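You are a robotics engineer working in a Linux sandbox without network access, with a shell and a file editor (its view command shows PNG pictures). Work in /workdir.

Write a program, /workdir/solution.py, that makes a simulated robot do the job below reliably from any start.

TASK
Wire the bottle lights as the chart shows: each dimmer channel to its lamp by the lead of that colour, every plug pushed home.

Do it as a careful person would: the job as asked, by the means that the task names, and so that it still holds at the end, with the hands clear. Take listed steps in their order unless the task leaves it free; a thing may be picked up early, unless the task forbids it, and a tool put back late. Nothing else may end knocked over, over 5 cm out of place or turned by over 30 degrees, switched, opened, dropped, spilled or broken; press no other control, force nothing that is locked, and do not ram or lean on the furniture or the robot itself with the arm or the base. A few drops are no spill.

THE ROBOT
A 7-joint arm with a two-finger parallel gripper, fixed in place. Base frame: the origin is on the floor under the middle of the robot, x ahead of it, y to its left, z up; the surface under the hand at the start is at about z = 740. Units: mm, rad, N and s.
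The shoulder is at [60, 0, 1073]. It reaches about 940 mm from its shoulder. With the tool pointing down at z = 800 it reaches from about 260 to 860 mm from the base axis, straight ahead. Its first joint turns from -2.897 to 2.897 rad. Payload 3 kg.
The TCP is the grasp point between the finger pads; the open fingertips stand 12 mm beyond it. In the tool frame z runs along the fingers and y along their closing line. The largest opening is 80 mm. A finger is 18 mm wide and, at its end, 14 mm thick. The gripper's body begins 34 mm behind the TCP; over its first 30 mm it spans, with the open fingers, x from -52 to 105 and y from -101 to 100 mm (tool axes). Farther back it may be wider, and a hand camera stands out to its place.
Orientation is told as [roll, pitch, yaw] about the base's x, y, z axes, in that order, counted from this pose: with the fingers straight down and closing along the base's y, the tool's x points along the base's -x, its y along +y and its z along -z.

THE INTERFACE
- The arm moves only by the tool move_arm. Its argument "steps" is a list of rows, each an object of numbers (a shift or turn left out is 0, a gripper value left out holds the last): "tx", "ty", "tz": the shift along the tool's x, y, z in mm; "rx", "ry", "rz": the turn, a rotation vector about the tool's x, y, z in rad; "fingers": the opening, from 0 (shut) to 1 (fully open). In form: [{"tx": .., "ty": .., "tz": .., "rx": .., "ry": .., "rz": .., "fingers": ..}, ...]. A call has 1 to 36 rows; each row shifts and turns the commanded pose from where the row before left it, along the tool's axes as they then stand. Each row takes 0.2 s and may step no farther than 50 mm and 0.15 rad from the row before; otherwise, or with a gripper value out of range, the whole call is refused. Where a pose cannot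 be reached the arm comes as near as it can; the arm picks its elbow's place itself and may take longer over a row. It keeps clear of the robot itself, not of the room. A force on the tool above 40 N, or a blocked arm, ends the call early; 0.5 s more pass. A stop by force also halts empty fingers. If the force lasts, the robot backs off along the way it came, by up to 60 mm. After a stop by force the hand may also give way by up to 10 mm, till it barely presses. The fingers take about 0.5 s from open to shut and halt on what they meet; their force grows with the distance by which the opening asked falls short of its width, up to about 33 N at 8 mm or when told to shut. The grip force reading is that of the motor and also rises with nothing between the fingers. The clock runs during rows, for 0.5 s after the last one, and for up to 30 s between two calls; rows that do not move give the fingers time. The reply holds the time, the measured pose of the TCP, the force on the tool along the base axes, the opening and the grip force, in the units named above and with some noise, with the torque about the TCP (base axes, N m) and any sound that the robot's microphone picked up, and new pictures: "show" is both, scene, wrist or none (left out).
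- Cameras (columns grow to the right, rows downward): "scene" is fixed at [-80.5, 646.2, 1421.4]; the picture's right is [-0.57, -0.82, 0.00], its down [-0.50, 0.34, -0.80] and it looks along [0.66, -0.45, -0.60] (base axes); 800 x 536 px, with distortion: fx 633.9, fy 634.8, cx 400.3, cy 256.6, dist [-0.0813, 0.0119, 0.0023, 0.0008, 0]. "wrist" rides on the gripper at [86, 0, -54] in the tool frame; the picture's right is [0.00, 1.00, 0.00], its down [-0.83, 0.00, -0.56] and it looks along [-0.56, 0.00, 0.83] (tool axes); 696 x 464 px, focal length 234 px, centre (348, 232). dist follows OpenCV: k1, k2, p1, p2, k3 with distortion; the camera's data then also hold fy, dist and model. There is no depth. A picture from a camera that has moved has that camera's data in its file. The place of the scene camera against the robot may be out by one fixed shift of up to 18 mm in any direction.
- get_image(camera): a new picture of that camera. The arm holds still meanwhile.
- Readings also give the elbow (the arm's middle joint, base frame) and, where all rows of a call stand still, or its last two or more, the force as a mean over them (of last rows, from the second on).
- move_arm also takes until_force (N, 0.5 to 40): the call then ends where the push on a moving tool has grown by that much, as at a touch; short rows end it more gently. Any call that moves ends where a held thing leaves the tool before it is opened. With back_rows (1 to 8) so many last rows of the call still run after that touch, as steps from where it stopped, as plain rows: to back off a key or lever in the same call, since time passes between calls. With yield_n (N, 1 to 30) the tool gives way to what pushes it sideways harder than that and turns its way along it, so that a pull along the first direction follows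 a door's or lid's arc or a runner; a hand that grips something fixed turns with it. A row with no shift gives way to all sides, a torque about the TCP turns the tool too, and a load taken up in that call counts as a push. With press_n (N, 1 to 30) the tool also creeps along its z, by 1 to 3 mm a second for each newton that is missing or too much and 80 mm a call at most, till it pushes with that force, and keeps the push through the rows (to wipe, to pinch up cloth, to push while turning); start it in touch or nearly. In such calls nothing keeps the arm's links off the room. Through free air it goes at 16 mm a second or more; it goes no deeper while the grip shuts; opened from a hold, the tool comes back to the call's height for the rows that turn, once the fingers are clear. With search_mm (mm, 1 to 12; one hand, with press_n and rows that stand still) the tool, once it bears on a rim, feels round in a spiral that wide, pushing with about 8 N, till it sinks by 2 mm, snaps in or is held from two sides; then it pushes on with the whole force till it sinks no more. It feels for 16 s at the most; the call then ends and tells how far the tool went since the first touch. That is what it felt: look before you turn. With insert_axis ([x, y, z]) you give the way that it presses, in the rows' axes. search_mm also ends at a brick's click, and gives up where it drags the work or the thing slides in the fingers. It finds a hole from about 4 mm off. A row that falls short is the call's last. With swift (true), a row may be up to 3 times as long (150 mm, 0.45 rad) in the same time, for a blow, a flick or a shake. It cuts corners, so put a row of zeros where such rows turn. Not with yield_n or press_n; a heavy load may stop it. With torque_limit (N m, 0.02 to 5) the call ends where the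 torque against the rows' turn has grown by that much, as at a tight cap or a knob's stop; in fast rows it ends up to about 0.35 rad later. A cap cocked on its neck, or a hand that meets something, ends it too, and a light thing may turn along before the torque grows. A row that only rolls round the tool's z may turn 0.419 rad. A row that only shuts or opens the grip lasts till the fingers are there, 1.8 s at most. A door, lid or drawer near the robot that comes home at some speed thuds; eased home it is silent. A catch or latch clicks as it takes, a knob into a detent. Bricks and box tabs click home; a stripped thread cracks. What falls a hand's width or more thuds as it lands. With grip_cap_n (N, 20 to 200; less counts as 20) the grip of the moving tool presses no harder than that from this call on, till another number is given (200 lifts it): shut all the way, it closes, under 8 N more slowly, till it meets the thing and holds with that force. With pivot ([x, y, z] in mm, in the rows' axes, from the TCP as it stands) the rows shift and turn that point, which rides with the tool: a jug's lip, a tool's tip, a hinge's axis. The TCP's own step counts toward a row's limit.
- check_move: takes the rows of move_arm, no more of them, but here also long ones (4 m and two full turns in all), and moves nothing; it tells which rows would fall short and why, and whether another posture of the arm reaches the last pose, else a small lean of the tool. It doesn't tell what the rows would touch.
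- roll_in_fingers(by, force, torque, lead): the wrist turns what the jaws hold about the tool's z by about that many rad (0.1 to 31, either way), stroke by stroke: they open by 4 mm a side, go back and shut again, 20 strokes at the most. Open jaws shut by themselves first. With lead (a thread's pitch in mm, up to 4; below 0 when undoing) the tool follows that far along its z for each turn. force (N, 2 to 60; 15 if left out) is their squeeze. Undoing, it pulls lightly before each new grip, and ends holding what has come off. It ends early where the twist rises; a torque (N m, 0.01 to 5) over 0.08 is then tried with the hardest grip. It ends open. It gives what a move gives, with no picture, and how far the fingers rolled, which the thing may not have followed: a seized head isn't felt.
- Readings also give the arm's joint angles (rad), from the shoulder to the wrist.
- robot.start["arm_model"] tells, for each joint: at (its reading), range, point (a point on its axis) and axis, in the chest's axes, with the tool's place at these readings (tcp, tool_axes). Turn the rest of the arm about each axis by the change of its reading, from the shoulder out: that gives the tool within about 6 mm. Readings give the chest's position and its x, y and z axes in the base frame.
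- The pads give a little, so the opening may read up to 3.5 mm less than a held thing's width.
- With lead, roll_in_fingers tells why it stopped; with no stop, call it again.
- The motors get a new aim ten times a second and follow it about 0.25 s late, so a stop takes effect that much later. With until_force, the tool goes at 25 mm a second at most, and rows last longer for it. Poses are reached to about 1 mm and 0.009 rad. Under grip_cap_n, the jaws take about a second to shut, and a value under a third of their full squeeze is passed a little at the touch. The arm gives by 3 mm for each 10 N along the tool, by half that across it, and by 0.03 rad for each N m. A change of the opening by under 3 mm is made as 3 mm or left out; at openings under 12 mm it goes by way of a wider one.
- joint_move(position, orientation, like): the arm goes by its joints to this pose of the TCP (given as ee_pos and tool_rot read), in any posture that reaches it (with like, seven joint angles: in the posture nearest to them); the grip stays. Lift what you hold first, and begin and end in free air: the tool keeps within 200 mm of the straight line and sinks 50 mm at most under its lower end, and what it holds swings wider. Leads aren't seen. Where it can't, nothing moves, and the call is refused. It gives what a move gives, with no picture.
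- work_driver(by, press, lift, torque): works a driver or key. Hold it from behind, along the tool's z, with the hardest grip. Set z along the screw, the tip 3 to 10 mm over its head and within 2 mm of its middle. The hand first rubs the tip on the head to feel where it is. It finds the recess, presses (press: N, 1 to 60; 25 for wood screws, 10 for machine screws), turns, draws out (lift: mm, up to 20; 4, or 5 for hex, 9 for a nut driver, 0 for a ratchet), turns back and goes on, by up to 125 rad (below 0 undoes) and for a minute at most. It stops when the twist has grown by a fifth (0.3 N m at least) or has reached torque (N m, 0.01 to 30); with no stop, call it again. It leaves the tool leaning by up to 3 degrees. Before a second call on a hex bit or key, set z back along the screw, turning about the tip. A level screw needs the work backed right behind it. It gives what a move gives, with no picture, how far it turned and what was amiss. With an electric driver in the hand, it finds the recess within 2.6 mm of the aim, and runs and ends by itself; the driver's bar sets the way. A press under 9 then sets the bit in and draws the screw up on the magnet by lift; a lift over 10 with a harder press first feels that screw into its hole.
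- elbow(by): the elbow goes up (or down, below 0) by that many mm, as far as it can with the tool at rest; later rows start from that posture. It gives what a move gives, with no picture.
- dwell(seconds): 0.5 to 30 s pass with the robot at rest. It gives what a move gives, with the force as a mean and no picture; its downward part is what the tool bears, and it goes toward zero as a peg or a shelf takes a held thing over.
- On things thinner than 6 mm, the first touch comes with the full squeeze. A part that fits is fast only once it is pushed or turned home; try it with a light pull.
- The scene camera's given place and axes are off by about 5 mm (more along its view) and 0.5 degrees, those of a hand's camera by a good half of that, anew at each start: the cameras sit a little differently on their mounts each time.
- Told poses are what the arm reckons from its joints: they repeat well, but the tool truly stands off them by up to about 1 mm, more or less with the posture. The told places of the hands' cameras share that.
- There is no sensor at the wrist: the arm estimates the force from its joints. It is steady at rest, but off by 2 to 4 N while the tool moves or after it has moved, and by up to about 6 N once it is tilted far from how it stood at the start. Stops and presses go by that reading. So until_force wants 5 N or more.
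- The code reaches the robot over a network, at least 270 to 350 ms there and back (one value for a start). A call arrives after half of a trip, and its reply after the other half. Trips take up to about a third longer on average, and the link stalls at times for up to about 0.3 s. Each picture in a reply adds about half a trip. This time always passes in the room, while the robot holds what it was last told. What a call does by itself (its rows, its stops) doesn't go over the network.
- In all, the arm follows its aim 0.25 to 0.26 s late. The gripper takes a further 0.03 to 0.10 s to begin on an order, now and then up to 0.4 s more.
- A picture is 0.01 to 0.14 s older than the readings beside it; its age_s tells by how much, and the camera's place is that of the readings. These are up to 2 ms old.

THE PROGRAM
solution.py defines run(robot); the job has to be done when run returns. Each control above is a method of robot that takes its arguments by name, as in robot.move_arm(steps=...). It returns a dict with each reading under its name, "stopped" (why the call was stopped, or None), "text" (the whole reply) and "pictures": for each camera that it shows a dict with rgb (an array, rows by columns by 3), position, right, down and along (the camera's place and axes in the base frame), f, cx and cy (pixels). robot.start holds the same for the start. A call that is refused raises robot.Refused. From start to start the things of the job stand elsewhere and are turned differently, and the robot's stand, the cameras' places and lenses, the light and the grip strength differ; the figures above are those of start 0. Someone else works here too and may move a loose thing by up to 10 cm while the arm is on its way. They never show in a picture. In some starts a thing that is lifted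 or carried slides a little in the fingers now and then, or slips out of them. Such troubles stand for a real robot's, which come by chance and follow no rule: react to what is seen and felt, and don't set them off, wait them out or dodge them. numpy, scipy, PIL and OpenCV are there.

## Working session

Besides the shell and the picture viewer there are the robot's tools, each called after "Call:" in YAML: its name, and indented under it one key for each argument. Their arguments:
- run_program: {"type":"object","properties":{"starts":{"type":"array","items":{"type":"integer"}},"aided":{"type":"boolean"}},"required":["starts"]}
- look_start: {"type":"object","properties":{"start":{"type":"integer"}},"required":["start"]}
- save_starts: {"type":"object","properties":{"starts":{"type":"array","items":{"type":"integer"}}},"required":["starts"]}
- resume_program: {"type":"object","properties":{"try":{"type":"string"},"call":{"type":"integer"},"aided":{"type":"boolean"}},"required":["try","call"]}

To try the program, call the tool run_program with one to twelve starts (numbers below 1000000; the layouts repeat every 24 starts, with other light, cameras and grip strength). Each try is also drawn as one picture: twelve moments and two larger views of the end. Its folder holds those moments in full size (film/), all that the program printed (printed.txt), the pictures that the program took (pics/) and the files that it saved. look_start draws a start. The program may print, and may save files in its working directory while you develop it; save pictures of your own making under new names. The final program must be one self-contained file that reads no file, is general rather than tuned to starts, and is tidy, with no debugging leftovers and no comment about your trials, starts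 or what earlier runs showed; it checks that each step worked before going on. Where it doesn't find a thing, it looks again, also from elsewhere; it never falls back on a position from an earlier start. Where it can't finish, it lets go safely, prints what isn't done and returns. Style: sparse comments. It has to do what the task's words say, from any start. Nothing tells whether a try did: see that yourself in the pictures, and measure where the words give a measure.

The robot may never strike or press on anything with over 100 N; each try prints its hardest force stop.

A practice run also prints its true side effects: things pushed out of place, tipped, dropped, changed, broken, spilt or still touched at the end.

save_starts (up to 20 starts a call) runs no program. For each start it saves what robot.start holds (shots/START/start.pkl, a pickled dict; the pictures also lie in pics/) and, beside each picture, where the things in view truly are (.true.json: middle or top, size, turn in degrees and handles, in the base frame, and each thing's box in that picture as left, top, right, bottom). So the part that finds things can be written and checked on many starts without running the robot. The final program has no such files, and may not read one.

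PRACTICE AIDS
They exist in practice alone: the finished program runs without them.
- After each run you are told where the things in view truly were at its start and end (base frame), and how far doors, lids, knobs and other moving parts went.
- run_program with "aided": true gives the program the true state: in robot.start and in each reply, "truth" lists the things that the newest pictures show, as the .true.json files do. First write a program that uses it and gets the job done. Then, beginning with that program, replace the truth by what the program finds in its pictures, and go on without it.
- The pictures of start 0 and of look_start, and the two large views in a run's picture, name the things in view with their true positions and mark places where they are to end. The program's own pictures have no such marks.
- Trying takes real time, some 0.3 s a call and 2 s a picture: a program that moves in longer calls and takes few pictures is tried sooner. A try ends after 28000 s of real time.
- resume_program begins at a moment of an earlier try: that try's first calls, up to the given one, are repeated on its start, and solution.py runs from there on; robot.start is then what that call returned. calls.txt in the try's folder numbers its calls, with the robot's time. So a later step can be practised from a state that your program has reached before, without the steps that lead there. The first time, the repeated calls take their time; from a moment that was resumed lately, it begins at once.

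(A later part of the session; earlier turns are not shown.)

```bash
cd /workdir && cat src/f_job.py
```

```text
class Setback(Exception):
    """A step did not work; the job goes on from a new look at the table."""


class Job:
    """Places on the table are told as (ahead, left): from the middle of the dimmer's socket face."""
    ROUNDS, TRIES = 48, 9

    def __init__(self, robot):
        self.robot, self.arm = robot, Arm(robot)
        self.mount = self.gains = self.boxes = self.row = self.held = None
        self.views, self.bad_spots, self.shoved = [], [], {}
        self.plugged = {colour: [] for colour in COLOURS}
        self.tries = dict.fromkeys(COLOURS, 0)

    def box_of(self, name):
        return next(box for box in self.boxes if name in box.names)

    def socket(self, name):
        return self.box_of(name).socket(name)

    def in_sockets(self):
        return [(self.box_of(name), name) for names in self.plugged.values() for name in names]

    def spot(self, ahead, left, z):
        return self.row.middle + ahead * self.row.ahead + left * self.row.left + (z - SOCKET_Z) * UP

    def in_row(self, point):
        return (point - self.row.middle) @ self.row.ahead, (point - self.row.middle) @ self.row.left

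    def ends(self, colour):
        """A lead's sockets: the right-hand one, then the left-hand one."""
        return sorted(CHART[colour], key=lambda name: self.in_row(self.socket(name))[1])

    def move(self, how, *pose, **options):
        if not how(*pose, **options):
            raise Setback('the arm was stopped or fell short')

    def carry(self, poses):
        if not self.arm.carry(poses):
            raise Setback('the lead is caught or has slipped out')

    def picture(self, place, axes, gap):
        self.move(self.arm.travel, place, axes, look=True, gap=gap)
        return View(self.arm.reply['pictures']['wrist'])

    def look(self, place, axes, **options):
        self.move(self.arm.travel, place, axes, look=True, **options)
        return HandView(self.arm.reply, self.mount, self.gains, self.row)

    def find_row(self):
        """The boxes' rough places, from the first pictures or else by looking round."""
        discs = [disc for picture in self.robot.start['pictures'].values() for disc in find_discs(View(picture))]
        for yaw in (0, 0.6, -0.6, 1.2, -1.2):
            if fit_row(discs):
                break
            discs += find_discs(self.picture(450 * heading(yaw) + 1060 * UP, tool_axes(yaw, 0.1), 0))
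        self.boxes = fit_row(discs)
        if not self.boxes:
            raise Setback('the boxes were not found')
        self.row = self.boxes[1]

    def find_boxes(self):
        """Measures the boxes' places and the hand camera's mount."""
        self.find_row()
        stations = ((-100, 0, 850, 0, 0.1, 0), (-100, 90, 850, -0.6, 0.1, 0), (-110, 200, 840, 0, 0.4, 0),
                    (-100, -90, 850, 0.6, 0.1, 0), (-110, -200, 840, 0, 0.3, -0.3), (-70, 0, 810, 0, 0.3, 0))
        for aside in (0, 25, -25):
            overview = self.picture(self.spot(-150, 3 * aside, 1010), tool_axes(self.row.yaw, -0.1), 0)
            self.boxes = fit_row(find_discs(overview)) or self.boxes
            self.row = Box(1, self.boxes[1].middle, self.boxes[1].yaw)
            self.gains = white_balance(overview, self.row)
            views = [self.picture(self.spot(ahead, left + aside, z), tool_axes(self.row.yaw + yaw, lean, roll), 80)
                     for ahead, left, z, yaw, lean, roll in stations]
            for box in self.boxes:
                if len(find_rings(views, box, 14.0)) < 3:
                    seek_box(views, box, box.names, self.boxes)
            self.mount = calibrate(views, self.boxes)
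            if self.mount is not None:
                self.row = Box(1, self.boxes[1].middle, self.boxes[1].yaw)
                log('row', self.row.middle, self.row.yaw, self.mount[:3], self.mount[3:] * 1000)  # dbg
                save('cal', (self.mount, self.gains, [(b.middle, b.yaw) for b in self.boxes]))  # dbg
                return
        raise Setback('the sockets were not found')

    def survey(self, elsewhere):
        """Looks over the table, follows boxes that have moved and forgets plugs that have come out."""
        stations = ([(-130, -370), (-170, -180), (-100, 0), (-170, 180), (-130, 370)] if elsewhere else
                    [(-130, -270), (-80, -90), (-130, 90), (-80, 270)])
        self.views = [self.look(self.spot(ahead, left, 935), tool_axes(self.row.yaw, -0.15), gap=30)
                      for ahead, left in stations[::1 if self.in_row(self.arm.place)[1] < 0 else -1]]
        for box in self.boxes:
            empty = [name for name in box.names if (box, name) not in self.in_sockets()]
            if not all(looks_empty(self.views, box, name) for name in empty):
                before = box.middle  # dbg
                seek_box(self.views, box, empty, self.boxes)
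                log('SEEK', box.names, box.middle - before)  # dbg
        for names in self.plugged.values():
            if any(looks_empty(self.views, self.box_of(name), name) for name in names): log('CAME OUT', names)  # dbg
            names[:] = [name for name in names if not looks_empty(self.views, self.box_of(name), name)]

    def arc(self, colour):
        """Roughly where a lead's cord lies once both of its plugs are home."""
        right, left = (self.socket(name) for name in self.ends(colour))
        bulge = np.interp(np.linalg.norm(left - right), (190, 280), (165, 115))
        angles = np.linspace(0, np.pi, 60)[:, None]
        return (right + left + np.cos(angles) * (left - right)) / 2 - np.sin(angles) ** 0.7 * bulge * self.row.ahead

    def off_arc(self, colour, points):
        return np.linalg.norm((points[..., None, :] - self.arc(colour))[..., :2], axis=-1).min(-1)

    def crowding(self, colour):
        """A function that tells how hard a plug of this colour would be to take at points on the table."""
        room = free_room(self.views, colour, self.row)
        done = [other for other, names in self.plugged.items() if len(names) == 2]

        def cost(points):
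            ahead, left = self.in_row(points)
            return (np.maximum(42 - room(points), 0) + np.maximum(np.abs(left) - 380, 0)
                    + 1.5 * np.maximum(np.abs(ahead + 180) - 50, 0)
                    + sum(np.maximum(48 - self.off_arc(other, points), 0) for other in done))
        return cost

    def open_spot(self, colour, ahead, left, leeway):
        """The spot near this one where a plug would lie freest."""
        middle = self.spot(ahead, left, TABLE)
        points = grid(middle, self.row.left, self.row.ahead, leeway, 30, 5).reshape(-1, 3)
        costs = self.crowding(colour)(points) + ((points - middle) ** 2).sum(1) / 250
        costs += sum(np.maximum(15 - 0.4 * np.linalg.norm(points - spot, axis=1), 0) for spot in self.bad_spots)
        return points[costs.argmin()]

    def next_colour(self, loose):
        """A lead that is half done, or else the first in the order that buries the fewest loose plugs."""
        todo = [colour for colour in COLOURS if len(self.plugged[colour]) < 2 and self.tries[colour] < self.TRIES]
        ready = [colour for colour in todo if self.tries[colour] // 3 == min(self.tries[c] // 3 for c in todo)]
        begun = [colour for colour in ready if self.plugged[colour]]
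        if begun or not ready:
            return next(iter(begun), None)

        def buried(plug, colour):
            (_, low), (_, high) = (self.in_row(self.socket(name)) for name in self.ends(colour))
            behind = low < self.in_row(plug.middle)[1] < high
            return max(np.clip((50 - self.off_arc(colour, plug.middle)) / 25, 0, 1), 0.3 * behind)

        burial = {(plug, colour): buried(plug, colour) for plugs in loose.values() for plug in plugs
                  for colour in COLOURS}
        done = tuple(colour for colour in COLOURS if len(self.plugged[colour]) == 2)

        def cost(order):
            covers = [[max((burial[plug, other] for other in done + order[:k]), default=0) for plug in loose[colour]]
                      for k, colour in enumerate(order)]
            return sum(min(cover) + 0.2 * max(cover) for cover in covers if cover)

        return min((order for order in itertools.permutations(todo) if order[0] in ready), key=cost)[0]

    def lean_at(self, name):
        """How far the fingers have to lean in order to reach a socket."""
        box = self.box_of(name)
        place = box.socket(name) - 12 * box.ahead + GRIP_OVER * UP
        return self.arm.angles(place, self.arm.eased(place, tool_axes(box.yaw, LEAN)))[1]

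    def plan(self, views, plug, name):
        grasp = plan_grasp(self.arm, views, plug, self.boxes, self.in_sockets(), min(self.lean_at(name), 0.33))
        if grasp:
            grasp.cost += 40 * self.failures_near(plug.middle)
        return grasp if grasp and grasp.cost < 75 else None

    def failures_near(self, point):
        return sum(np.linalg.norm(point - spot) < 14 for spot in self.bad_spots)

    def near_enough(self, held, free, name, other):
        """Whether a lead can go to its first socket with its free plug left where it lies."""
        side = np.sign((self.socket(other) - self.socket(name)) @ self.row.left)
        offset = side * (free.middle - self.socket(name)) @ self.row.left
        return (30 < offset < 230 and side * (free.middle - held.middle) @ self.row.left > 20
                and self.in_row(free.middle)[0] < -95 and free.axis @ self.row.ahead > 0.6)

    def advance(self, colour, plugs):
        """Gets one more plug of a lead home. If none can be taken, drags one free or lays the lead out afresh."""
        right, left = self.ends(colour)
        moves = []
        for plug, (name, other) in itertools.product(plugs, ((right, left), (left, right))):
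            grasp = name not in self.plugged[colour] and self.plan(self.views, plug, name)
            free = next((p for p in plugs if p is not plug), None)
            if grasp and (self.plugged[colour] or free and self.near_enough(plug, free, name, other)
                          and self.plan(self.views, free, other)):
                moves.append((grasp.cost, plug, name, False))
            elif grasp and name == right:
                moves.append((grasp.cost + 15, plug, name, True))
        if not JOB[1:] and self.plugged[colour]: JOB.append(self); moves = plugs = []  # dbg
        if moves:
            cost, plug, name, afresh = min(moves, key=lambda move: move[0])
            log('move', colour, name, cost, afresh)  # dbg
            self.pick(plug, name)
        else:
            self.tries[colour] += 1
            drag = self.plan_drag(colour, plugs)
            if drag and (not self.plugged[colour] or self.tries[colour] % 3):
                return self.drag(*drag)
            if not self.plugged[colour]:
                raise Setback('no part of the lead can be taken')
            self.bad_spots += [plug.middle for plug in plugs]
            log('unplug', colour)  # dbg
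            self.unplug(colour)
            name, afresh = right, True
        if afresh:
            self.lay_out(self.open_spot(colour, -200, self.in_row(self.socket(name))[1] + 215, 45))
        self.plug_in(name)

    def close_views(self, point, yaw):
        yaw = self.row.yaw + np.clip(wrap(yaw - self.row.yaw), -0.9, 0.9)
        return [self.look(np.array([*point[:2], 850]) + ahead * heading(yaw) + left * heading(yaw + np.pi / 2),
                          tool_axes(yaw, 0.05), gap=30) for ahead, left in ((0, 45), (40, -45))]

    def descend(self, grasp):
        arm = self.arm
        self.move(arm.go, grasp.place + 45 * UP, grasp.axes, step=10, gap=grasp.gap)
        if not (arm.go(grasp.place + 5 * UP, until_force=9) and arm.go(grasp.place, step=1.3, until_force=9)):
            if arm.place[2] > grasp.place[2] + 3.5:
                raise Setback('the fingers met something')
            arm.go(arm.place + 0.5 * UP)
        arm.grip(0)
        log('gripped', arm.gap, arm.measured()[0] - grasp.place, arm.force)  # dbg

    def pick(self, seen, name):
        arm, colour = self.arm, seen.colour
        views = self.close_views(seen.middle, seen.yaw)
        plug = min(find_plugs(views, colour, self.boxes), default=None,
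                   key=lambda plug: np.linalg.norm(plug.middle - seen.middle))
        if plug is None or np.linalg.norm(plug.middle - seen.middle) > 30:
            self.bad_spots.append(seen.middle)
            raise Setback('the plug is no longer there')
        grasp = self.plan(views, plug, name)
        if grasp:
            views.append(self.look(grasp.place + 60 * UP, grasp.axes, gap=grasp.gap))
            again = fit_plug(views[-1:], plug, (2, 2, 0.3, 0.1, 0.03))
            if again.match < 0.5 or np.linalg.norm(again.middle - plug.middle) > 4:
                self.bad_spots.append(seen.middle)
                raise Setback('the plug has moved')
            plug = fit_plug(views, plug, (5, 5, 3, 0.3, 0.3))
            grasp = self.plan(views, plug, name)
        if not grasp:
            self.bad_spots += [seen.middle] * 2
            raise Setback('no room for the hand')
        log('grasp', colour, self.in_row(plug.middle), plug.middle[2], 'pitch', np.degrees(plug.axis[2]), 'match', plug.match, again.match, 'cost', grasp.cost, 'gap', grasp.gap, arm.angles(grasp.place, grasp.axes) - [plug.yaw, 0, 0])  # dbg
        self.bad_spots.append(plug.middle)
        self.descend(grasp)
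        if not 12 < arm.gap < 15.8:
            raise Setback('the fingers did not close on the plug alone')
        place, axes = arm.measured()
        if not arm.carry([(arm.place + 60 * UP, None)]):
            arm.go(place + 2 * UP, until_force=9)
            raise Setback('the lead is caught')
        self.bad_spots.pop()
        self.held = Plug(colour, (plug.middle - place) @ axes * [1, 0, 1], unit(plug.axis @ axes * [1, 0, 1]))

    def unplug(self, colour):
        """Takes a lead's seated plug out again."""
        arm, (name,) = self.arm, self.plugged[colour]
        box = self.box_of(name)
        plug = Plug(colour, box.socket(name) - BARREL_HALF * box.ahead, box.ahead)
        place, axes = plug.middle - GRIP_BACK * box.ahead + (GRIP_OVER - 1) * UP, tool_axes(box.yaw, self.lean_at(name))
        self.move(arm.travel, place + 70 * UP, axes, gap=22)
        self.descend(Grasp(plug, place, axes, 22, 0))
        if not 12 < arm.gap < 15.8:
            raise Setback('the fingers did not close on the plug alone')
        (place, axes), base = arm.measured(), arm.force
        for _ in range(7):  # dbg
            arm.go(arm.place - 3 * box.ahead, step=1.5, loaded=True); log('pull', (place - arm.measured()[0]) @ box.ahead, (arm.force - base) @ box.ahead)  # dbg
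        if not arm.go(place - 22 * box.ahead, step=1.5, loaded=True) or (arm.force - base) @ box.ahead > 6:
            arm.go(place, step=1.5, loaded=True)
            raise Setback('the plug does not come out')
        self.plugged[colour].clear()
        self.held = Plug(colour, (plug.middle - place) @ axes * [1, 0, 1], plug.axis @ axes)
        self.carry([(arm.place + 50 * UP, None)])

    def drags(self, plug, crowding):
        """(cost, pinch, shift) for straight drags of the cord. The plug partly moves along, partly trails."""
        shifts = np.array([far * heading(k * np.pi / 8) for far in (40, 70, 110, 160) for k in range(16)])
        trace = trace_cord(self.views, plug)
        for k in range(6, min(len(trace) - 2, 52), 3):
            piece = Plug(plug.colour, trace[k], unit(trace[k - 2] - trace[k + 2]))
            pinch = plan_pinch(self.arm, self.views, piece, self.boxes, self.in_sockets())
            if not pinch:
                continue
            ends, stiff = piece.middle + shifts, np.interp(4 * k, (25, 110), (0.7, 0.1))
            trailing = ends + np.linalg.norm(plug.middle - piece.middle) * unit(plug.middle - ends)
            costs = (stiff * crowding(plug.middle + shifts) + (1 - stiff) * crowding(trailing) + pinch.cost + 0.3 * k
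                     + 0.07 * np.linalg.norm(shifts, axis=1) + 0.04 * np.maximum(-shifts @ self.row.ahead, 0)
                     + 0.08 * np.maximum(shifts @ piece.axis, 0) + 25 * self.failures_near(piece.middle))
            allowed = (np.abs(self.in_row(ends)[0] + 180) < 85) & (np.linalg.norm(trailing - plug.middle, axis=1) > 20)
            for name in self.plugged[plug.colour]:
                allowed &= np.linalg.norm(ends - self.socket(name), axis=1) < CORD_LENGTH - 4 * k - 20
            yield from ((cost, pinch, shift) for cost, shift in zip(costs[allowed], shifts[allowed]))

    def way_is_free(self, pinch, shift):
        places = [pinch.place + part * shift for part in (0.33, 0.67, 1)]
        return all(self.arm.reaches(place, pinch.axes)
                   and hand_room(place, pinch.axes, self.boxes, self.in_sockets()) > 8
                   and cords_in_way(self.views, pinch.plug, place, pinch.axes, 6, True) < np.inf for place in places)

    def plan_drag(self, colour, plugs):
        crowding = self.crowding(colour)
        drags = sorted((drag for plug in plugs for drag in self.drags(plug, crowding)), key=lambda drag: drag[0])
        return next(((pinch, shift) for cost, pinch, shift in drags[:300]
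                     if (cost < 35 or not self.plugged[colour]) and self.way_is_free(pinch, shift)), None)

    def drag(self, pinch, shift):
        """Pinches the cord behind a plug that cannot be taken, and drags that plug into the open."""
        arm, piece = self.arm, pinch.plug
        self.bad_spots.append(piece.middle)
        log('tug', piece.colour, pinch.cost, self.in_row(piece.middle), np.degrees(wrap(piece.yaw - self.row.yaw)), 'to', self.in_row(piece.middle + shift), arm.angles(pinch.place, pinch.axes) - [piece.yaw, 0, 0])  # dbg
        view = self.look(pinch.place + 70 * UP, pinch.axes, gap=pinch.gap)
        across = piece.middle + np.arange(-3, 4)[:, None] * pinch.axes[:, 1]
        if COLOURS.index(piece.colour) not in view.label_at(across):
            raise Setback('the cord has moved')
        self.descend(pinch)
        if not 0.8 < arm.gap < 6:
            raise Setback('the fingers did not close on the cord alone')
        start = arm.place
        self.carry([(start + 14 * UP, None), (start + shift + 14 * UP, None), (start + shift + 8 * UP, None)])
        self.let_go()

    def check_hold(self):
        """Measures, in the last picture, how the plug sits in the fingers."""
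        if self.arm.gap < 10:
            raise Setback('the plug has slipped out')
        place, axes = self.arm.measured()
        guess = Plug(self.held.colour, place + axes @ self.held.middle, axes @ self.held.axis)
        view = HandView(self.arm.reply, self.mount, self.gains, self.row, guess)
        starts = [(along, 0, up, 0, pitch) for along in (0, -5, 5) for up in (-4, 0, 4) for pitch in (-0.3, 0, 0.3)]
        plug = fit_plug([view], guess, (1.5, 0.7, 3, 0.03, 0.3), starts)
        log('hold', self.held.colour, plug.match, (plug.middle - place) @ axes, 'shift', (plug.middle - guess.middle) @ axes, 'pitch', np.degrees(np.arcsin(plug.axis[2])), np.degrees(np.arcsin(guess.axis[2])), 'gap', self.arm.gap)  # dbg
        if plug.match > 0.6:
            self.held = Plug(plug.colour, (plug.middle - place) @ axes, unit(plug.axis @ axes * [1, 0, 1]))

    def lay_out(self, landing):
        """Lifts the lead clear by the held plug, lets the free plug down at landing and lays the cord to the right."""
        arm, top = self.arm, TABLE + CORD_LENGTH + 62
        ahead, left = self.in_row(arm.place)
        self.carry([(self.spot(min(ahead, -110), left, 900), None), (self.spot(-130, left, top), None)])
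        outward = wrap(yaw_of(landing - 43 * self.row.left - arm.shoulder) - self.row.yaw)
        yaw = self.row.yaw + max(-np.pi / 2, outward - 1.75)
        ahead, left = self.in_row(landing + 43 * heading(yaw) - 12 * self.row.ahead)
        log('lay', *self.in_row(landing), np.degrees(yaw - self.row.yaw))  # dbg
        way = [(self.spot(ahead, left - aside, z), tool_axes(yaw, LEAN))
               for aside, z in ((0, top), (0, top - 40), (65, 1070), (145, 975), (210, 865))]
        self.move(arm.follow, way[:1], step=18, rest=6)
        self.move(arm.follow, way[1:], step=12)

    def socket_pose(self, name):
        """The tool's pose with the held plug's pin just at the socket's mouth."""
        box = self.box_of(name)
        level = np.arctan2(self.held.axis[2], -self.held.axis[0])
        tip = self.held.middle + (BARREL_HALF + PIN) * self.held.axis
        options = sorted((abs(more) + 0.4 * abs(roll), more, roll) for more in np.arange(-10, 13) * 0.02
                         for roll in np.arange(-10, 11) * 0.02 if level + more < 0.56)
        for _, more, roll in options:
            axes = tool_axes(box.yaw, level + more, roll)
            place = box.socket(name) + 0.5 * UP - axes @ tip
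            home = place + (PIN + 6) * box.ahead
            if self.arm.reaches(home, axes) and box.distance(home + HAND[HAND[:, 2] < -30] @ axes.T).min() > 3:
                return place, axes
        raise Setback('the plug sits too crooked in the fingers to reach its socket')

    def sight_socket(self, name):
        """Measures the socket's place from two poses, first on the side where the held cord does not hide it."""
        arm, box = self.arm, self.box_of(name)
        axes = self.socket_pose(name)[1]
        for side in (1, -1) if name == self.ends(self.held.colour)[0] else (-1, 1):
            far, near = (box.socket(name) - axes @ [x, -24 * side, z] for x, z in ((-55, 80), (-20, 62)))
            if arm.place[2] < arm.SAFE_Z:
                self.carry([(np.array([*arm.place[:2], arm.SAFE_Z]), None)])
            self.carry([(far, axes)])
            views = [self.look(place, axes, step=15) for place in (far, near)]
            before = box.socket(name)  # dbg
            if refit_box(views, box, name):
                log('box', name, self.in_row(box.socket(name) - before + self.row.middle), np.degrees(box.yaw - self.row.yaw))  # dbg
                return
        raise Setback('the socket is not where it was')

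    def push_in(self, name):
        """Pushes in short steps; True once the plug is heard to snap home."""
        arm, box = self.arm, self.box_of(name)
        mouth, base, limit = self.socket_pose(name)[0], arm.force, 2 * PIN
        trace = []  # dbg
        for _ in range(25):
            moved = arm.go(arm.place + 1.5 * box.ahead, loaded=True)
            depth, push = (arm.measured()[0] - mouth) @ box.ahead, (base - arm.force) @ box.ahead
            trace.append('%.1f:%.0f' % (depth, push))  # dbg
            if 'snap' in arm.heard:
                arm.go(arm.place + 1.0 * box.ahead, loaded=True)
                log('snap', name, *trace, 'end %.1f:%.0f' % ((arm.measured()[0] - mouth) @ box.ahead, (base - arm.force) @ box.ahead), 'off', (arm.measured()[0] - mouth) @ box.left, (arm.measured()[0] - mouth)[2], 'F', (arm.force - base) @ box.left, (arm.force - base)[2])  # dbg
                return True
            if push > 5:
                limit = min(limit, depth + PIN - 0.5)
            if not moved or push > 30 or depth > limit:
                break
        log('nosnap', name, *trace)  # dbg
        return False

    def plug_in(self, name):
        arm, box = self.arm, self.box_of(name)
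        self.sight_socket(name)
        for left, up in ((0, 0), (0, 0), (0, -1.5), (0, 1.5), (1.5, 0), (-1.5, 0)):
            if self.shoved.get(box, 0) > 36:
                raise Setback('the box must not be pushed any farther')
            place, axes = self.socket_pose(name)
            self.move(arm.go, place - 14 * box.ahead + 25 * UP, axes, step=12)
            self.move(arm.go, place - 12 * box.ahead, axes, until_force=10, look=True)
            self.check_hold()
            place, axes = self.socket_pose(name)
            place = place - 3 * box.ahead + left * box.left + up * UP
            self.move(arm.go, place, axes, step=4)
            self.move(arm.go, arm.place + 0.7 * (place - arm.measured()[0]))
            log('aim', name, arm.angles(place, axes) - [box.yaw, 0, 0], arm.stretch(place, axes), arm.measured()[0] - place)  # dbg
            if self.push_in(name):
                arm.go(arm.measured()[0])
                arm.grip(22)
                self.plugged[self.held.colour].append(name)
                self.held = None
                return self.move(arm.go, arm.place + 30 * UP, step=8)
            arm.go(place - 8 * box.ahead, step=4)
            before = box.socket(name)
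            self.sight_socket(name)
            self.shoved[box] = self.shoved.get(box, 0) + (box.socket(name) - before) @ box.ahead
        raise Setback('the plug does not go in')

    def let_go(self):
        """Lays down what the fingers hold, opens them and rises."""
        arm = self.arm
        if self.held and arm.gap > 10:
            colour, left = self.held.colour, self.in_row(arm.place)[1]
            for name in self.plugged[colour]:
                left += np.clip(self.in_row(self.socket(name))[1] - left, -110, 110)
            spot = self.open_spot(colour, -170, left, 40)
            height = max(arm.place[2], arm.SAFE_Z)
            arm.carry([(np.array([*arm.place[:2], height]), None),
                       (np.array([*spot[:2], height]), tool_axes(self.row.yaw, LEAN))])
            arm.go(np.array([*arm.place[:2], TABLE + 22]), until_force=7)
        self.held = None
        arm.grip(min(max(arm.gap + 6, 20), 80))
        arm.carry([(np.array([*arm.place[:2], max(arm.place[2], arm.SAFE_Z)]), None)])

    def work(self):
        self.find_boxes()
        elsewhere = False
        for _ in range(self.ROUNDS):
            colour = None
            try:
                self.survey(elsewhere)
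                loose = {colour: find_plugs(self.views, colour, self.boxes, 0.5 if elsewhere else 0.6)[:2 - len(names)]
                         for colour, names in self.plugged.items() if len(names) < 2}
                log('survey', {c: [(*np.round(self.in_row(p.middle)).astype(int).tolist(), round(p.middle[2]), round(np.degrees(wrap(p.yaw - self.row.yaw))), round(p.match, 2)) for p in ps] for c, ps in loose.items()}, len(self.views))  # dbg
                colour = self.next_colour(loose)
                if not colour:
                    return
                if not loose[colour] and not elsewhere:
                    raise Setback('the plug is not in sight')
                self.advance(colour, loose[colour])
                elsewhere = False
            except Setback as setback:
                log('SETBACK', colour, setback)  # dbg
                shot(self)  # dbg
                if colour:
                    self.tries[colour] += 1
                elsewhere = not elsewhere
                self.let_go()

    def missing(self):
        return [f'the {colour} lead is not plugged into {name}' for colour, names in CHART.items()
                for name in names if name not in self.plugged[colour]]


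def run(robot):
    job = Job(robot)
    JOB.append(job)  # dbg
    try:
        job.work()
    except (Setback, robot.Refused) as trouble:
        print('Stopped:', trouble)
        job.let_go()
    print('Not done: ' + '; '.join(job.missing()) if job.missing() else 'All twelve plugs are home.')
    print(job.tries)  # dbg
```

```bash
cd /workdir && cat src/c_leads.py src/d_grasp.py
```

```text
def white_balance(view, box):
    """Gains that give the wood in front of the box its usual hue."""
    wood = view.sample(view.rgb, grid(box.middle - 150 * box.ahead - 36 * UP, box.left, box.ahead, 400, 110, 4))
    wood = np.median(wood[wood.any(-1)], axis=0)
    return (np.array([1.25, 1.0, 0.75]) * wood[1] / wood).astype(np.float32)


def label_colours(rgb, gains, floor):
    """For each pixel, the number of the lead colour that it shows, or -1. White is brighter than floor."""
    r, g, b = cv2.split(cv2.GaussianBlur(rgb.astype(np.float32), (0, 0), 0.6) * gains)
    total = r + g + b + 1
    warm, yellow = (r - g) / total, (r + g - 2 * b) / total / np.sqrt(3)
    reddish = (warm > np.interp(r, (195, 225), (0.2, 0.135))) & (r > 75)
    rules = {'red': reddish & (yellow < 0.9 * warm),
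             'orange': reddish & (yellow < 0.15 + warm),
             'yellow': (yellow - 0.9 * warm > 0.19) & (warm > -0.05) & (g > 60),
             'green': (warm < -0.09) & (yellow > 0.04) & (g > 35),
             'blue': (yellow < -0.11) & (b > 55),
             'white': ndimage.binary_opening((np.abs(yellow - 0.015) < 0.065) & (np.abs(warm) < 0.048) & (g > floor),
                                             np.ones((2, 2)))}
    return np.select(list(rules.values()), [COLOURS.index(name) for name in rules], -1).astype(np.int8)


class HandView(View):
    """A hand camera picture sorted into lead colours: of the table, or else of the plug that is held."""

    def __init__(self, reply, mount, gains, row, held=None):
        super().__init__(reply['pictures']['wrist'], mount)
        if held:
            bright = self.rgb.max(2).astype(np.float32)
            barrel = grid(held.middle - 8 * held.axis, self.axes[:, 0], self.axes[:, 1], 4, 4, 0.5)
            self.last_row, self.labels = len(self.rgb), label_colours(self.rgb, gains, 0)
            self.labels[bright < 0.7 * np.percentile(self.sample(bright, barrel), 25)] = -1
        else:
            place, axes = pose_of(reply)
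            self.last_row = int(self.project(place + axes @ [9, 0, 12])[1]) - 6
            table = self.at_height(np.moveaxis(np.indices(self.gray.shape)[::-1], 0, -1), TABLE)
            on_wood = np.abs((table - row.middle) @ row.ahead + STRIP_DEPTH / 2 + 4) < STRIP_DEPTH / 2 - 4
            self.labels = label_colours(self.rgb, gains, np.where(on_wood, 72, 112))
            self.labels[self.last_row:] = -1
        self.edges = {}

    def label_at(self, points):
        """The colour number in front of each point: -1 for none and -2 where it is out of view."""
        u, v = np.moveaxis(np.rint(self.project(points)).astype(int), -1, 0)
        seen = (u > 1) & (u < self.rgb.shape[1] - 2) & (v > 1) & (v < self.last_row - 2) & (self.depth(points) > 20)
        return np.where(seen, self.labels[v * seen, u * seen], -2)

    def edge(self, colour):
        """The distance in pixels to the edge of a colour's area, below zero inside it."""
        if colour not in self.edges:
            mask = (self.labels == COLOURS.index(colour)).astype(np.uint8)
            outside, inside = (cv2.distanceTransform(m, cv2.DIST_L2, 5) for m in (1 - mask, mask))
            self.edges[colour] = cv2.GaussianBlur(np.where(mask, 0.5 - inside, np.minimum(outside, 99) - 0.5),
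                                                  (0, 0), 0.7)
        return self.edges[colour]

    def off_edge(self, colour, points):
        """The same in mm, at points in the room."""
        pixels = np.moveaxis(self.project(points)[..., ::-1], -1, 0)
        off = ndimage.map_coordinates(self.edge(colour), pixels, order=1, mode='nearest')
        return off * np.linalg.norm(points - self.place, axis=-1) / self.focal[0]


def lead_at(views, points):
    """The colour number that all views agree on at each point: -1 for none, -2 where no view shows it."""
    labels = np.array([view.label_at(points) for view in views])
    highest = labels.max(0)
    return np.where(((labels == highest) | (labels == -2)).all(0), highest, -1)


class Plug:
    """The middle of a barrel, the way its pin points and how much of its outline was seen (0 to 1)."""

    def __init__(self, colour, middle, axis, match=0.0):
        self.colour, self.middle, self.axis, self.match = colour, middle, axis, match
        self.yaw = yaw_of(axis)


def pierces(eye, points, middles, axes, low, high, radius):
    """Whether the lines from eye through points pass through a length of the plugs' own axes."""
    start, way = eye - middles, points - eye
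    start_along, way_along = ((v * axes).sum(-1, keepdims=True) for v in (start, way))
    start, way = start - start_along * axes, way - way_along * axes
    limits = [(end - start_along) / np.where(way_along, way_along, 1e-6) for end in (low, high)]
    nearest = -(start * way).sum(-1, keepdims=True) / ((way * way).sum(-1, keepdims=True) + 1e-9)
    return np.linalg.norm(start + np.clip(nearest, np.minimum(*limits), np.maximum(*limits)) * way, axis=-1) < radius


def outline(eye, middles, axes):
    """Points on the edges of plugs, and which of them lie on the outline as seen from eye."""
    middles, axes = middles[:, None], axes[:, None]
    side = unit(np.cross(axes, middles - eye))
    far = np.cross(side, axes)
    distance = np.maximum(((middles - eye) * far).sum(-1, keepdims=True), 9)
    along = np.array([-30, -23, -18, -10, -5, 0, 5, 10] * 2)[:, None]
    radius = np.outer([1, -1], [CORD_R, 3.3, 4.0] + [BARREL_R] * 5).reshape(-1, 1)
    angles = (np.arange(20)[:, None] + 0.5) * np.pi / 10
    rim = (BARREL_R - 0.2) * (np.cos(angles) * side + np.sin(angles) * far)
    points = middles + np.concatenate([along * axes + radius * unit(side - radius / distance * far),
                                       rim + BARREL_HALF * axes, rim - BARREL_HALF * axes], 1)
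    hidden = pierces(eye, points, middles, axes, 0.05 - BARREL_HALF, BARREL_HALF - 0.05, BARREL_R - 0.5)
    hidden[:, 16:] |= pierces(eye, points[:, 16:], middles, axes, -BARREL_HALF - SLEEVE, 0, 4.3)
    return points, ~hidden


def outline_misses(views, colour, middles, axes):
    """How far the outlines lie off the colour's edge, and which points are neither covered nor out of view."""
    misses, clear = [], []
    for view in views:
        points, free = outline(view.place, middles, axes)
        inner = points + 2 * unit(middles[:, None] - points)
        misses.append(view.off_edge(colour, points))
        clear.append(free & np.isin(view.label_at(inner), (-1, COLOURS.index(colour))))
    return np.concatenate(misses, 1), np.concatenate(clear, 1)


def fit_plug(views, guess, slack, starts=((0, 0, 0, 0, 0),)):
    """Fits a plug's outline. slack and starts: mm along, to the left and up, then yaw and pitch from the guess."""
    left = unit(np.cross(UP, guess.axis))
    frame, slack = np.array([guess.axis, left, np.cross(guess.axis, left)]), np.array(slack, float)
    steps = np.array([0.3, 0.3, 0.3, 0.02, 0.02])

    def poses(x):
        way = np.stack([np.cos(x[:, 3]) * np.cos(x[:, 4]), np.sin(x[:, 3]) * np.cos(x[:, 4]), np.sin(x[:, 4])], 1)
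        return guess.middle + x[:, :3] @ frame, way @ frame

    starts = np.array(starts, float)
    misses, clear = outline_misses(views, guess.colour, *poses(starts))
    best = Plug(guess.colour, guess.middle, guess.axis)
    for x in starts[np.argsort((np.minimum(np.abs(misses), 4) * clear).sum(1) / (clear.sum(1) + 1))[:3]]:
        for scale in np.geomspace(3, 0.7, 12):
            misses, clear = outline_misses(views, guess.colour, *poses(x + np.vstack([np.zeros(5), np.diag(steps)])))
            slopes = (misses[1:] - misses[0]) / steps[:, None]
            weights = clear[0] / (1 + (misses[0] / scale) ** 2)
            x = x - np.linalg.solve((slopes * weights) @ slopes.T + np.diag(slack ** -2 + 0.02 * steps ** -2),
                                    slopes @ (weights * misses[0]) + x / slack ** 2)
        match = (np.exp(-(misses[0] / 1.7) ** 2) * clear[0]).sum() / max(clear[0].sum(), 22)
        if match > best.match:
            best = Plug(guess.colour, *(value[0] for value in poses(x[None])), match)
    return best


def find_plugs(views, colour, boxes, least_match=0.6):
    """The plugs of a colour that lie on the table, best match first."""
    spots = []
    for view in views:
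        edge = view.edge(colour)
        v, u = np.nonzero((edge < -2) & (edge == ndimage.minimum_filter(edge, 9)))
        points = view.at_height(np.stack([u, v], -1), TABLE + BARREL_R)
        radii = -edge[v, u] * view.depth(points) / view.focal[0]
        spots += [(abs(radius - BARREL_R), point) for radius, point in zip(radii, points)
                  if 4.5 < radius < 14 and in_front(boxes, point)]
    starts = [(a * np.cos(yaw), a * np.sin(yaw), 0, yaw, 0) for a in (-6, 0, 6) for yaw in np.arange(-12, 12) * 0.262]
    plugs, tried = [], []
    for _, point in sorted(spots, key=lambda spot: spot[0]):
        if len(tried) < 12 and all(np.linalg.norm(point - other) > 12 for other in tried):
            tried.append(point)
            plug = fit_plug(views, Plug(colour, point, heading(0)), (30, 30, 2, 30, 0.15), starts)
            plugs += [plug] * bool(plug.match > least_match)
    plugs.sort(key=lambda plug: -plug.match)
    return [plug for k, plug in enumerate(plugs)
            if all(np.linalg.norm(plug.middle - other.middle) > 13 for other in plugs[:k])][:2]


def in_front(boxes, point):
    """Whether a point lies on the robot's side of the boxes, where the leads can be."""
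    for box in boxes:
        offset = point - box.middle
        if abs(offset @ box.left) < box.width / 2 + 25 and offset @ box.ahead > -5:
            return False
    offset = point - boxes[1].middle
    return abs(offset @ boxes[1].left) < STRIP_HALF and -STRIP_DEPTH < offset @ boxes[1].ahead < 120


def trace_cord(views, plug):
    """Points at steps of 4 mm along the cord behind a plug, as far as it can be followed."""
    step, rear = 1.5, plug.middle - (BARREL_HALF + SLEEVE) * plug.axis
    points = grid(np.array([*rear[:2], TABLE]), heading(0), heading(np.pi / 2), 330, 330, step)
    cord = np.any([lead_at(views, points + z * UP) == COLOURS.index(plug.colour) for z in (2.5, 6, 10, 15)], axis=0)
    cord = cv2.GaussianBlur(cord.astype(np.float32), (0, 0), 1.2)
    bends, reach = np.linspace(-0.6, 0.6, 13)[:, None], np.arange(1, 6) * 3.5
    trace, yaw, blind = [np.array([*rear[:2], TABLE + CORD_R])], plug.yaw + np.pi, 0
    while len(trace) < CORD_LENGTH / 4 and blind < 12:
        ways = yaw + bends * (0.7 + reach / 25)
        u, v = (trace[-1][:2] - points[0, 0, :2])[:, None, None] + reach * [np.cos(ways), np.sin(ways)]
        support = ndimage.map_coordinates(cord, [v / step, u / step], order=1)
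        best = (support.mean(1) - 0.25 * np.abs(bends[:, 0])).argmax()
        yaw += 0.8 * bends[best, 0]
        trace.append(trace[-1] + 4 * heading(yaw))
        blind = 0 if support[best, 0] > 0.15 else blind + 1
    return np.array(trace[:len(trace) - blind])


def raised(views, colour, points):
    """Which of the points that seem to be in a lead do so without that lead lying on the table behind them."""
    unexplained = np.zeros(len(points), bool)
    for view in views:
        rays = points - view.place
        below = view.place + rays * (TABLE + np.arange(2.5, 11, 2.5)[:, None, None] - view.place[2]) / rays[:, 2:]
        labels = np.array([other.label_at(below) for other in views])
        agree = np.array([other.off_edge(colour, below) < 0.8 for other in views]) & (labels != -2)
        lying = (agree | (labels != -1)).all(0) & (agree.sum(0) >= np.minimum((labels != -2).sum(0), 2))
        unexplained |= ~lying.any(0) & (view.label_at(points) != -2)
    return unexplained


def free_room(views, colour, row):
    """A function that tells how far points on the table are from the leads of other colours."""
    step = 2.5
    points = grid(row.middle - STRIP_DEPTH / 2 * row.ahead, row.left, row.ahead, STRIP_HALF, STRIP_DEPTH / 2, step)
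    labels = np.array([lead_at(views, points + (TABLE + z - SOCKET_Z) * UP) for z in (2.5, 7, 12, 18, 25, 33)])
    room = step * ndimage.distance_transform_edt(((labels < 0) | (labels == COLOURS.index(colour))).all(0))
    return lambda at: ndimage.map_coordinates(room, [(at - points[0, 0]) @ way / step for way in (row.ahead, row.left)],
                                              order=1)


def block(xs, ys, zs):
    return np.array(list(itertools.product(xs, ys, zs)), float)


# Points on the hand in tool axes: body, the block ahead of it, camera and fingers.
HAND = np.concatenate([block((-23, 23), np.linspace(-102, 102, 15), (-34, -50)),
                       block((-32, 32), np.linspace(-102, 102, 7), (-70,)),
                       block((-52,), (-35, 0, 35), (-34, -60)),
                       block((60, 85, 105), (-22, 0, 22), (-42, -70)),
                       block((-10, 10), (-28, 0, 28), (12, -4)), block((-11, 11), (-40, 40), (-20,))])
LEAN, GRIP_BACK, GRIP_OVER = 0.25, 3.0, 8.5


def hand_room(place, axes, boxes, plugged):
    """The least distance of the hand from the boxes and from the plugs in the (box, socket) pairs."""
    points = place + HAND @ axes.T
    room = min(box.distance(points).min() for box in boxes)
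    for box, name in plugged:
        spine = box.socket(name) - np.array([8, 20, 32, 44])[:, None] * box.ahead
        room = min(room, np.linalg.norm(points[:, None] - spine, axis=-1).min() - BARREL_R + 3)
    return room


def cords_in_way(views, target, place, axes, gap, only_others=False):
    """The cost of the cords that the fingers would meet; infinite where one could get caught in them."""
    flat = np.array([heading(yaw_of(-axes[:, 0])), heading(yaw_of(axes[:, 1])), UP])
    local = block(np.arange(-10, 11, 2), np.arange(-32, 33, 2), [2.5, 7, *np.arange(14, 50, 3)])
    local = local[np.abs(local[:, 1]) < gap / 2 + 15]
    points = np.array([*(place + 11 * axes[:, 2])[:2], TABLE]) + local @ flat
    labels = lead_at(views, points)
    own = np.abs((points - target.middle) @ heading(target.yaw + np.pi / 2)) < 12
    labels[(own | only_others) & (labels == COLOURS.index(target.colour))] = -1
    low, between = local[:, 2] < 10, np.abs(local[:, 1]) < gap / 2 + 2
    high = np.zeros(len(points), bool)
    for number in set(labels[~low & (labels >= 0)]):
        chosen = ~low & (labels == number)
        high[chosen] = raised(views, COLOURS[number], points[chosen])
    if (high & between).sum() > 5 or high.sum() > 25:
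        return np.inf
    return float((low & (labels >= 0)) @ np.where(between, 0.4, 0.2) + high.sum())


class Grasp:
    def __init__(self, plug, place, axes, gap, cost):
        self.plug, self.place, self.axes, self.gap, self.cost = plug, place, axes, gap, cost


def plan_grasp(arm, views, plug, boxes, plugged, lean):
    """The grasp nearest to the one that gives this lean at the socket and keeps clear of things, or None."""
    lean += np.arcsin(plug.axis[2])
    options = sorted((40 * abs(twist) + 30 * abs(tilt - lean) + 80 * abs(roll), twist, tilt, roll)
                     for twist in (0, -0.15, 0.15, -0.3, 0.3, -0.45, 0.45)
                     for tilt in set(np.clip(lean + np.array([0, -0.14, -0.07, 0.08]), -0.3, 0.33))
                     for roll in (0, -0.08, 0.08))
    for cost, twist, tilt, roll in options:
        axes = tool_axes(plug.yaw + twist, tilt, roll)
        grasps = []
        for back, gap in itertools.product((GRIP_BACK, GRIP_BACK + 4), (28 + 14 * abs(twist), 21 + 22 * abs(twist))):
            place = plug.middle - back * heading(plug.yaw + twist) - GRIP_OVER * np.tan(roll) * axes[:, 1]
            place[2] = max(plug.middle[2] - 1, TABLE + BARREL_R + 25 * abs(roll)) + GRIP_OVER
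            if arm.reaches(place, axes) and hand_room(place, axes, boxes, plugged) > 6:
                cords = cords_in_way(views, plug, place, axes, gap)
                grasps.append(Grasp(plug, place, axes, gap, cost + cords + back - GRIP_BACK + 3 * (gap < 28)))
        if grasps:
            return min((grasp for grasp in grasps if grasp.cost < np.inf), key=lambda grasp: grasp.cost, default=None)
    return None


def plan_pinch(arm, views, piece, boxes, plugged):
    """The same for a piece of cord on the table, given like a plug."""
    if lead_at(views, piece.middle + np.array([[0, 0, 0], [0, 0, 2]])).max() != COLOURS.index(piece.colour):
        return None
    for twist, tilt in itertools.product((0, -0.35, 0.35, np.pi), (0.05, 0.2, 0.33)):
        axes = tool_axes(piece.yaw + twist, tilt)
        place = piece.middle - CORD_R * UP - 12 * axes[:, 2] + 9 * np.sin(tilt) * UP
        if arm.reaches(place, axes) and hand_room(place, axes, boxes, plugged) > 8:
            cost = 5 * cords_in_way(views, piece, place, axes, 18) + 5 * abs(twist) + 30 * tilt
            return Grasp(piece, place, axes, 18, cost) if cost < np.inf else None
    return None
```

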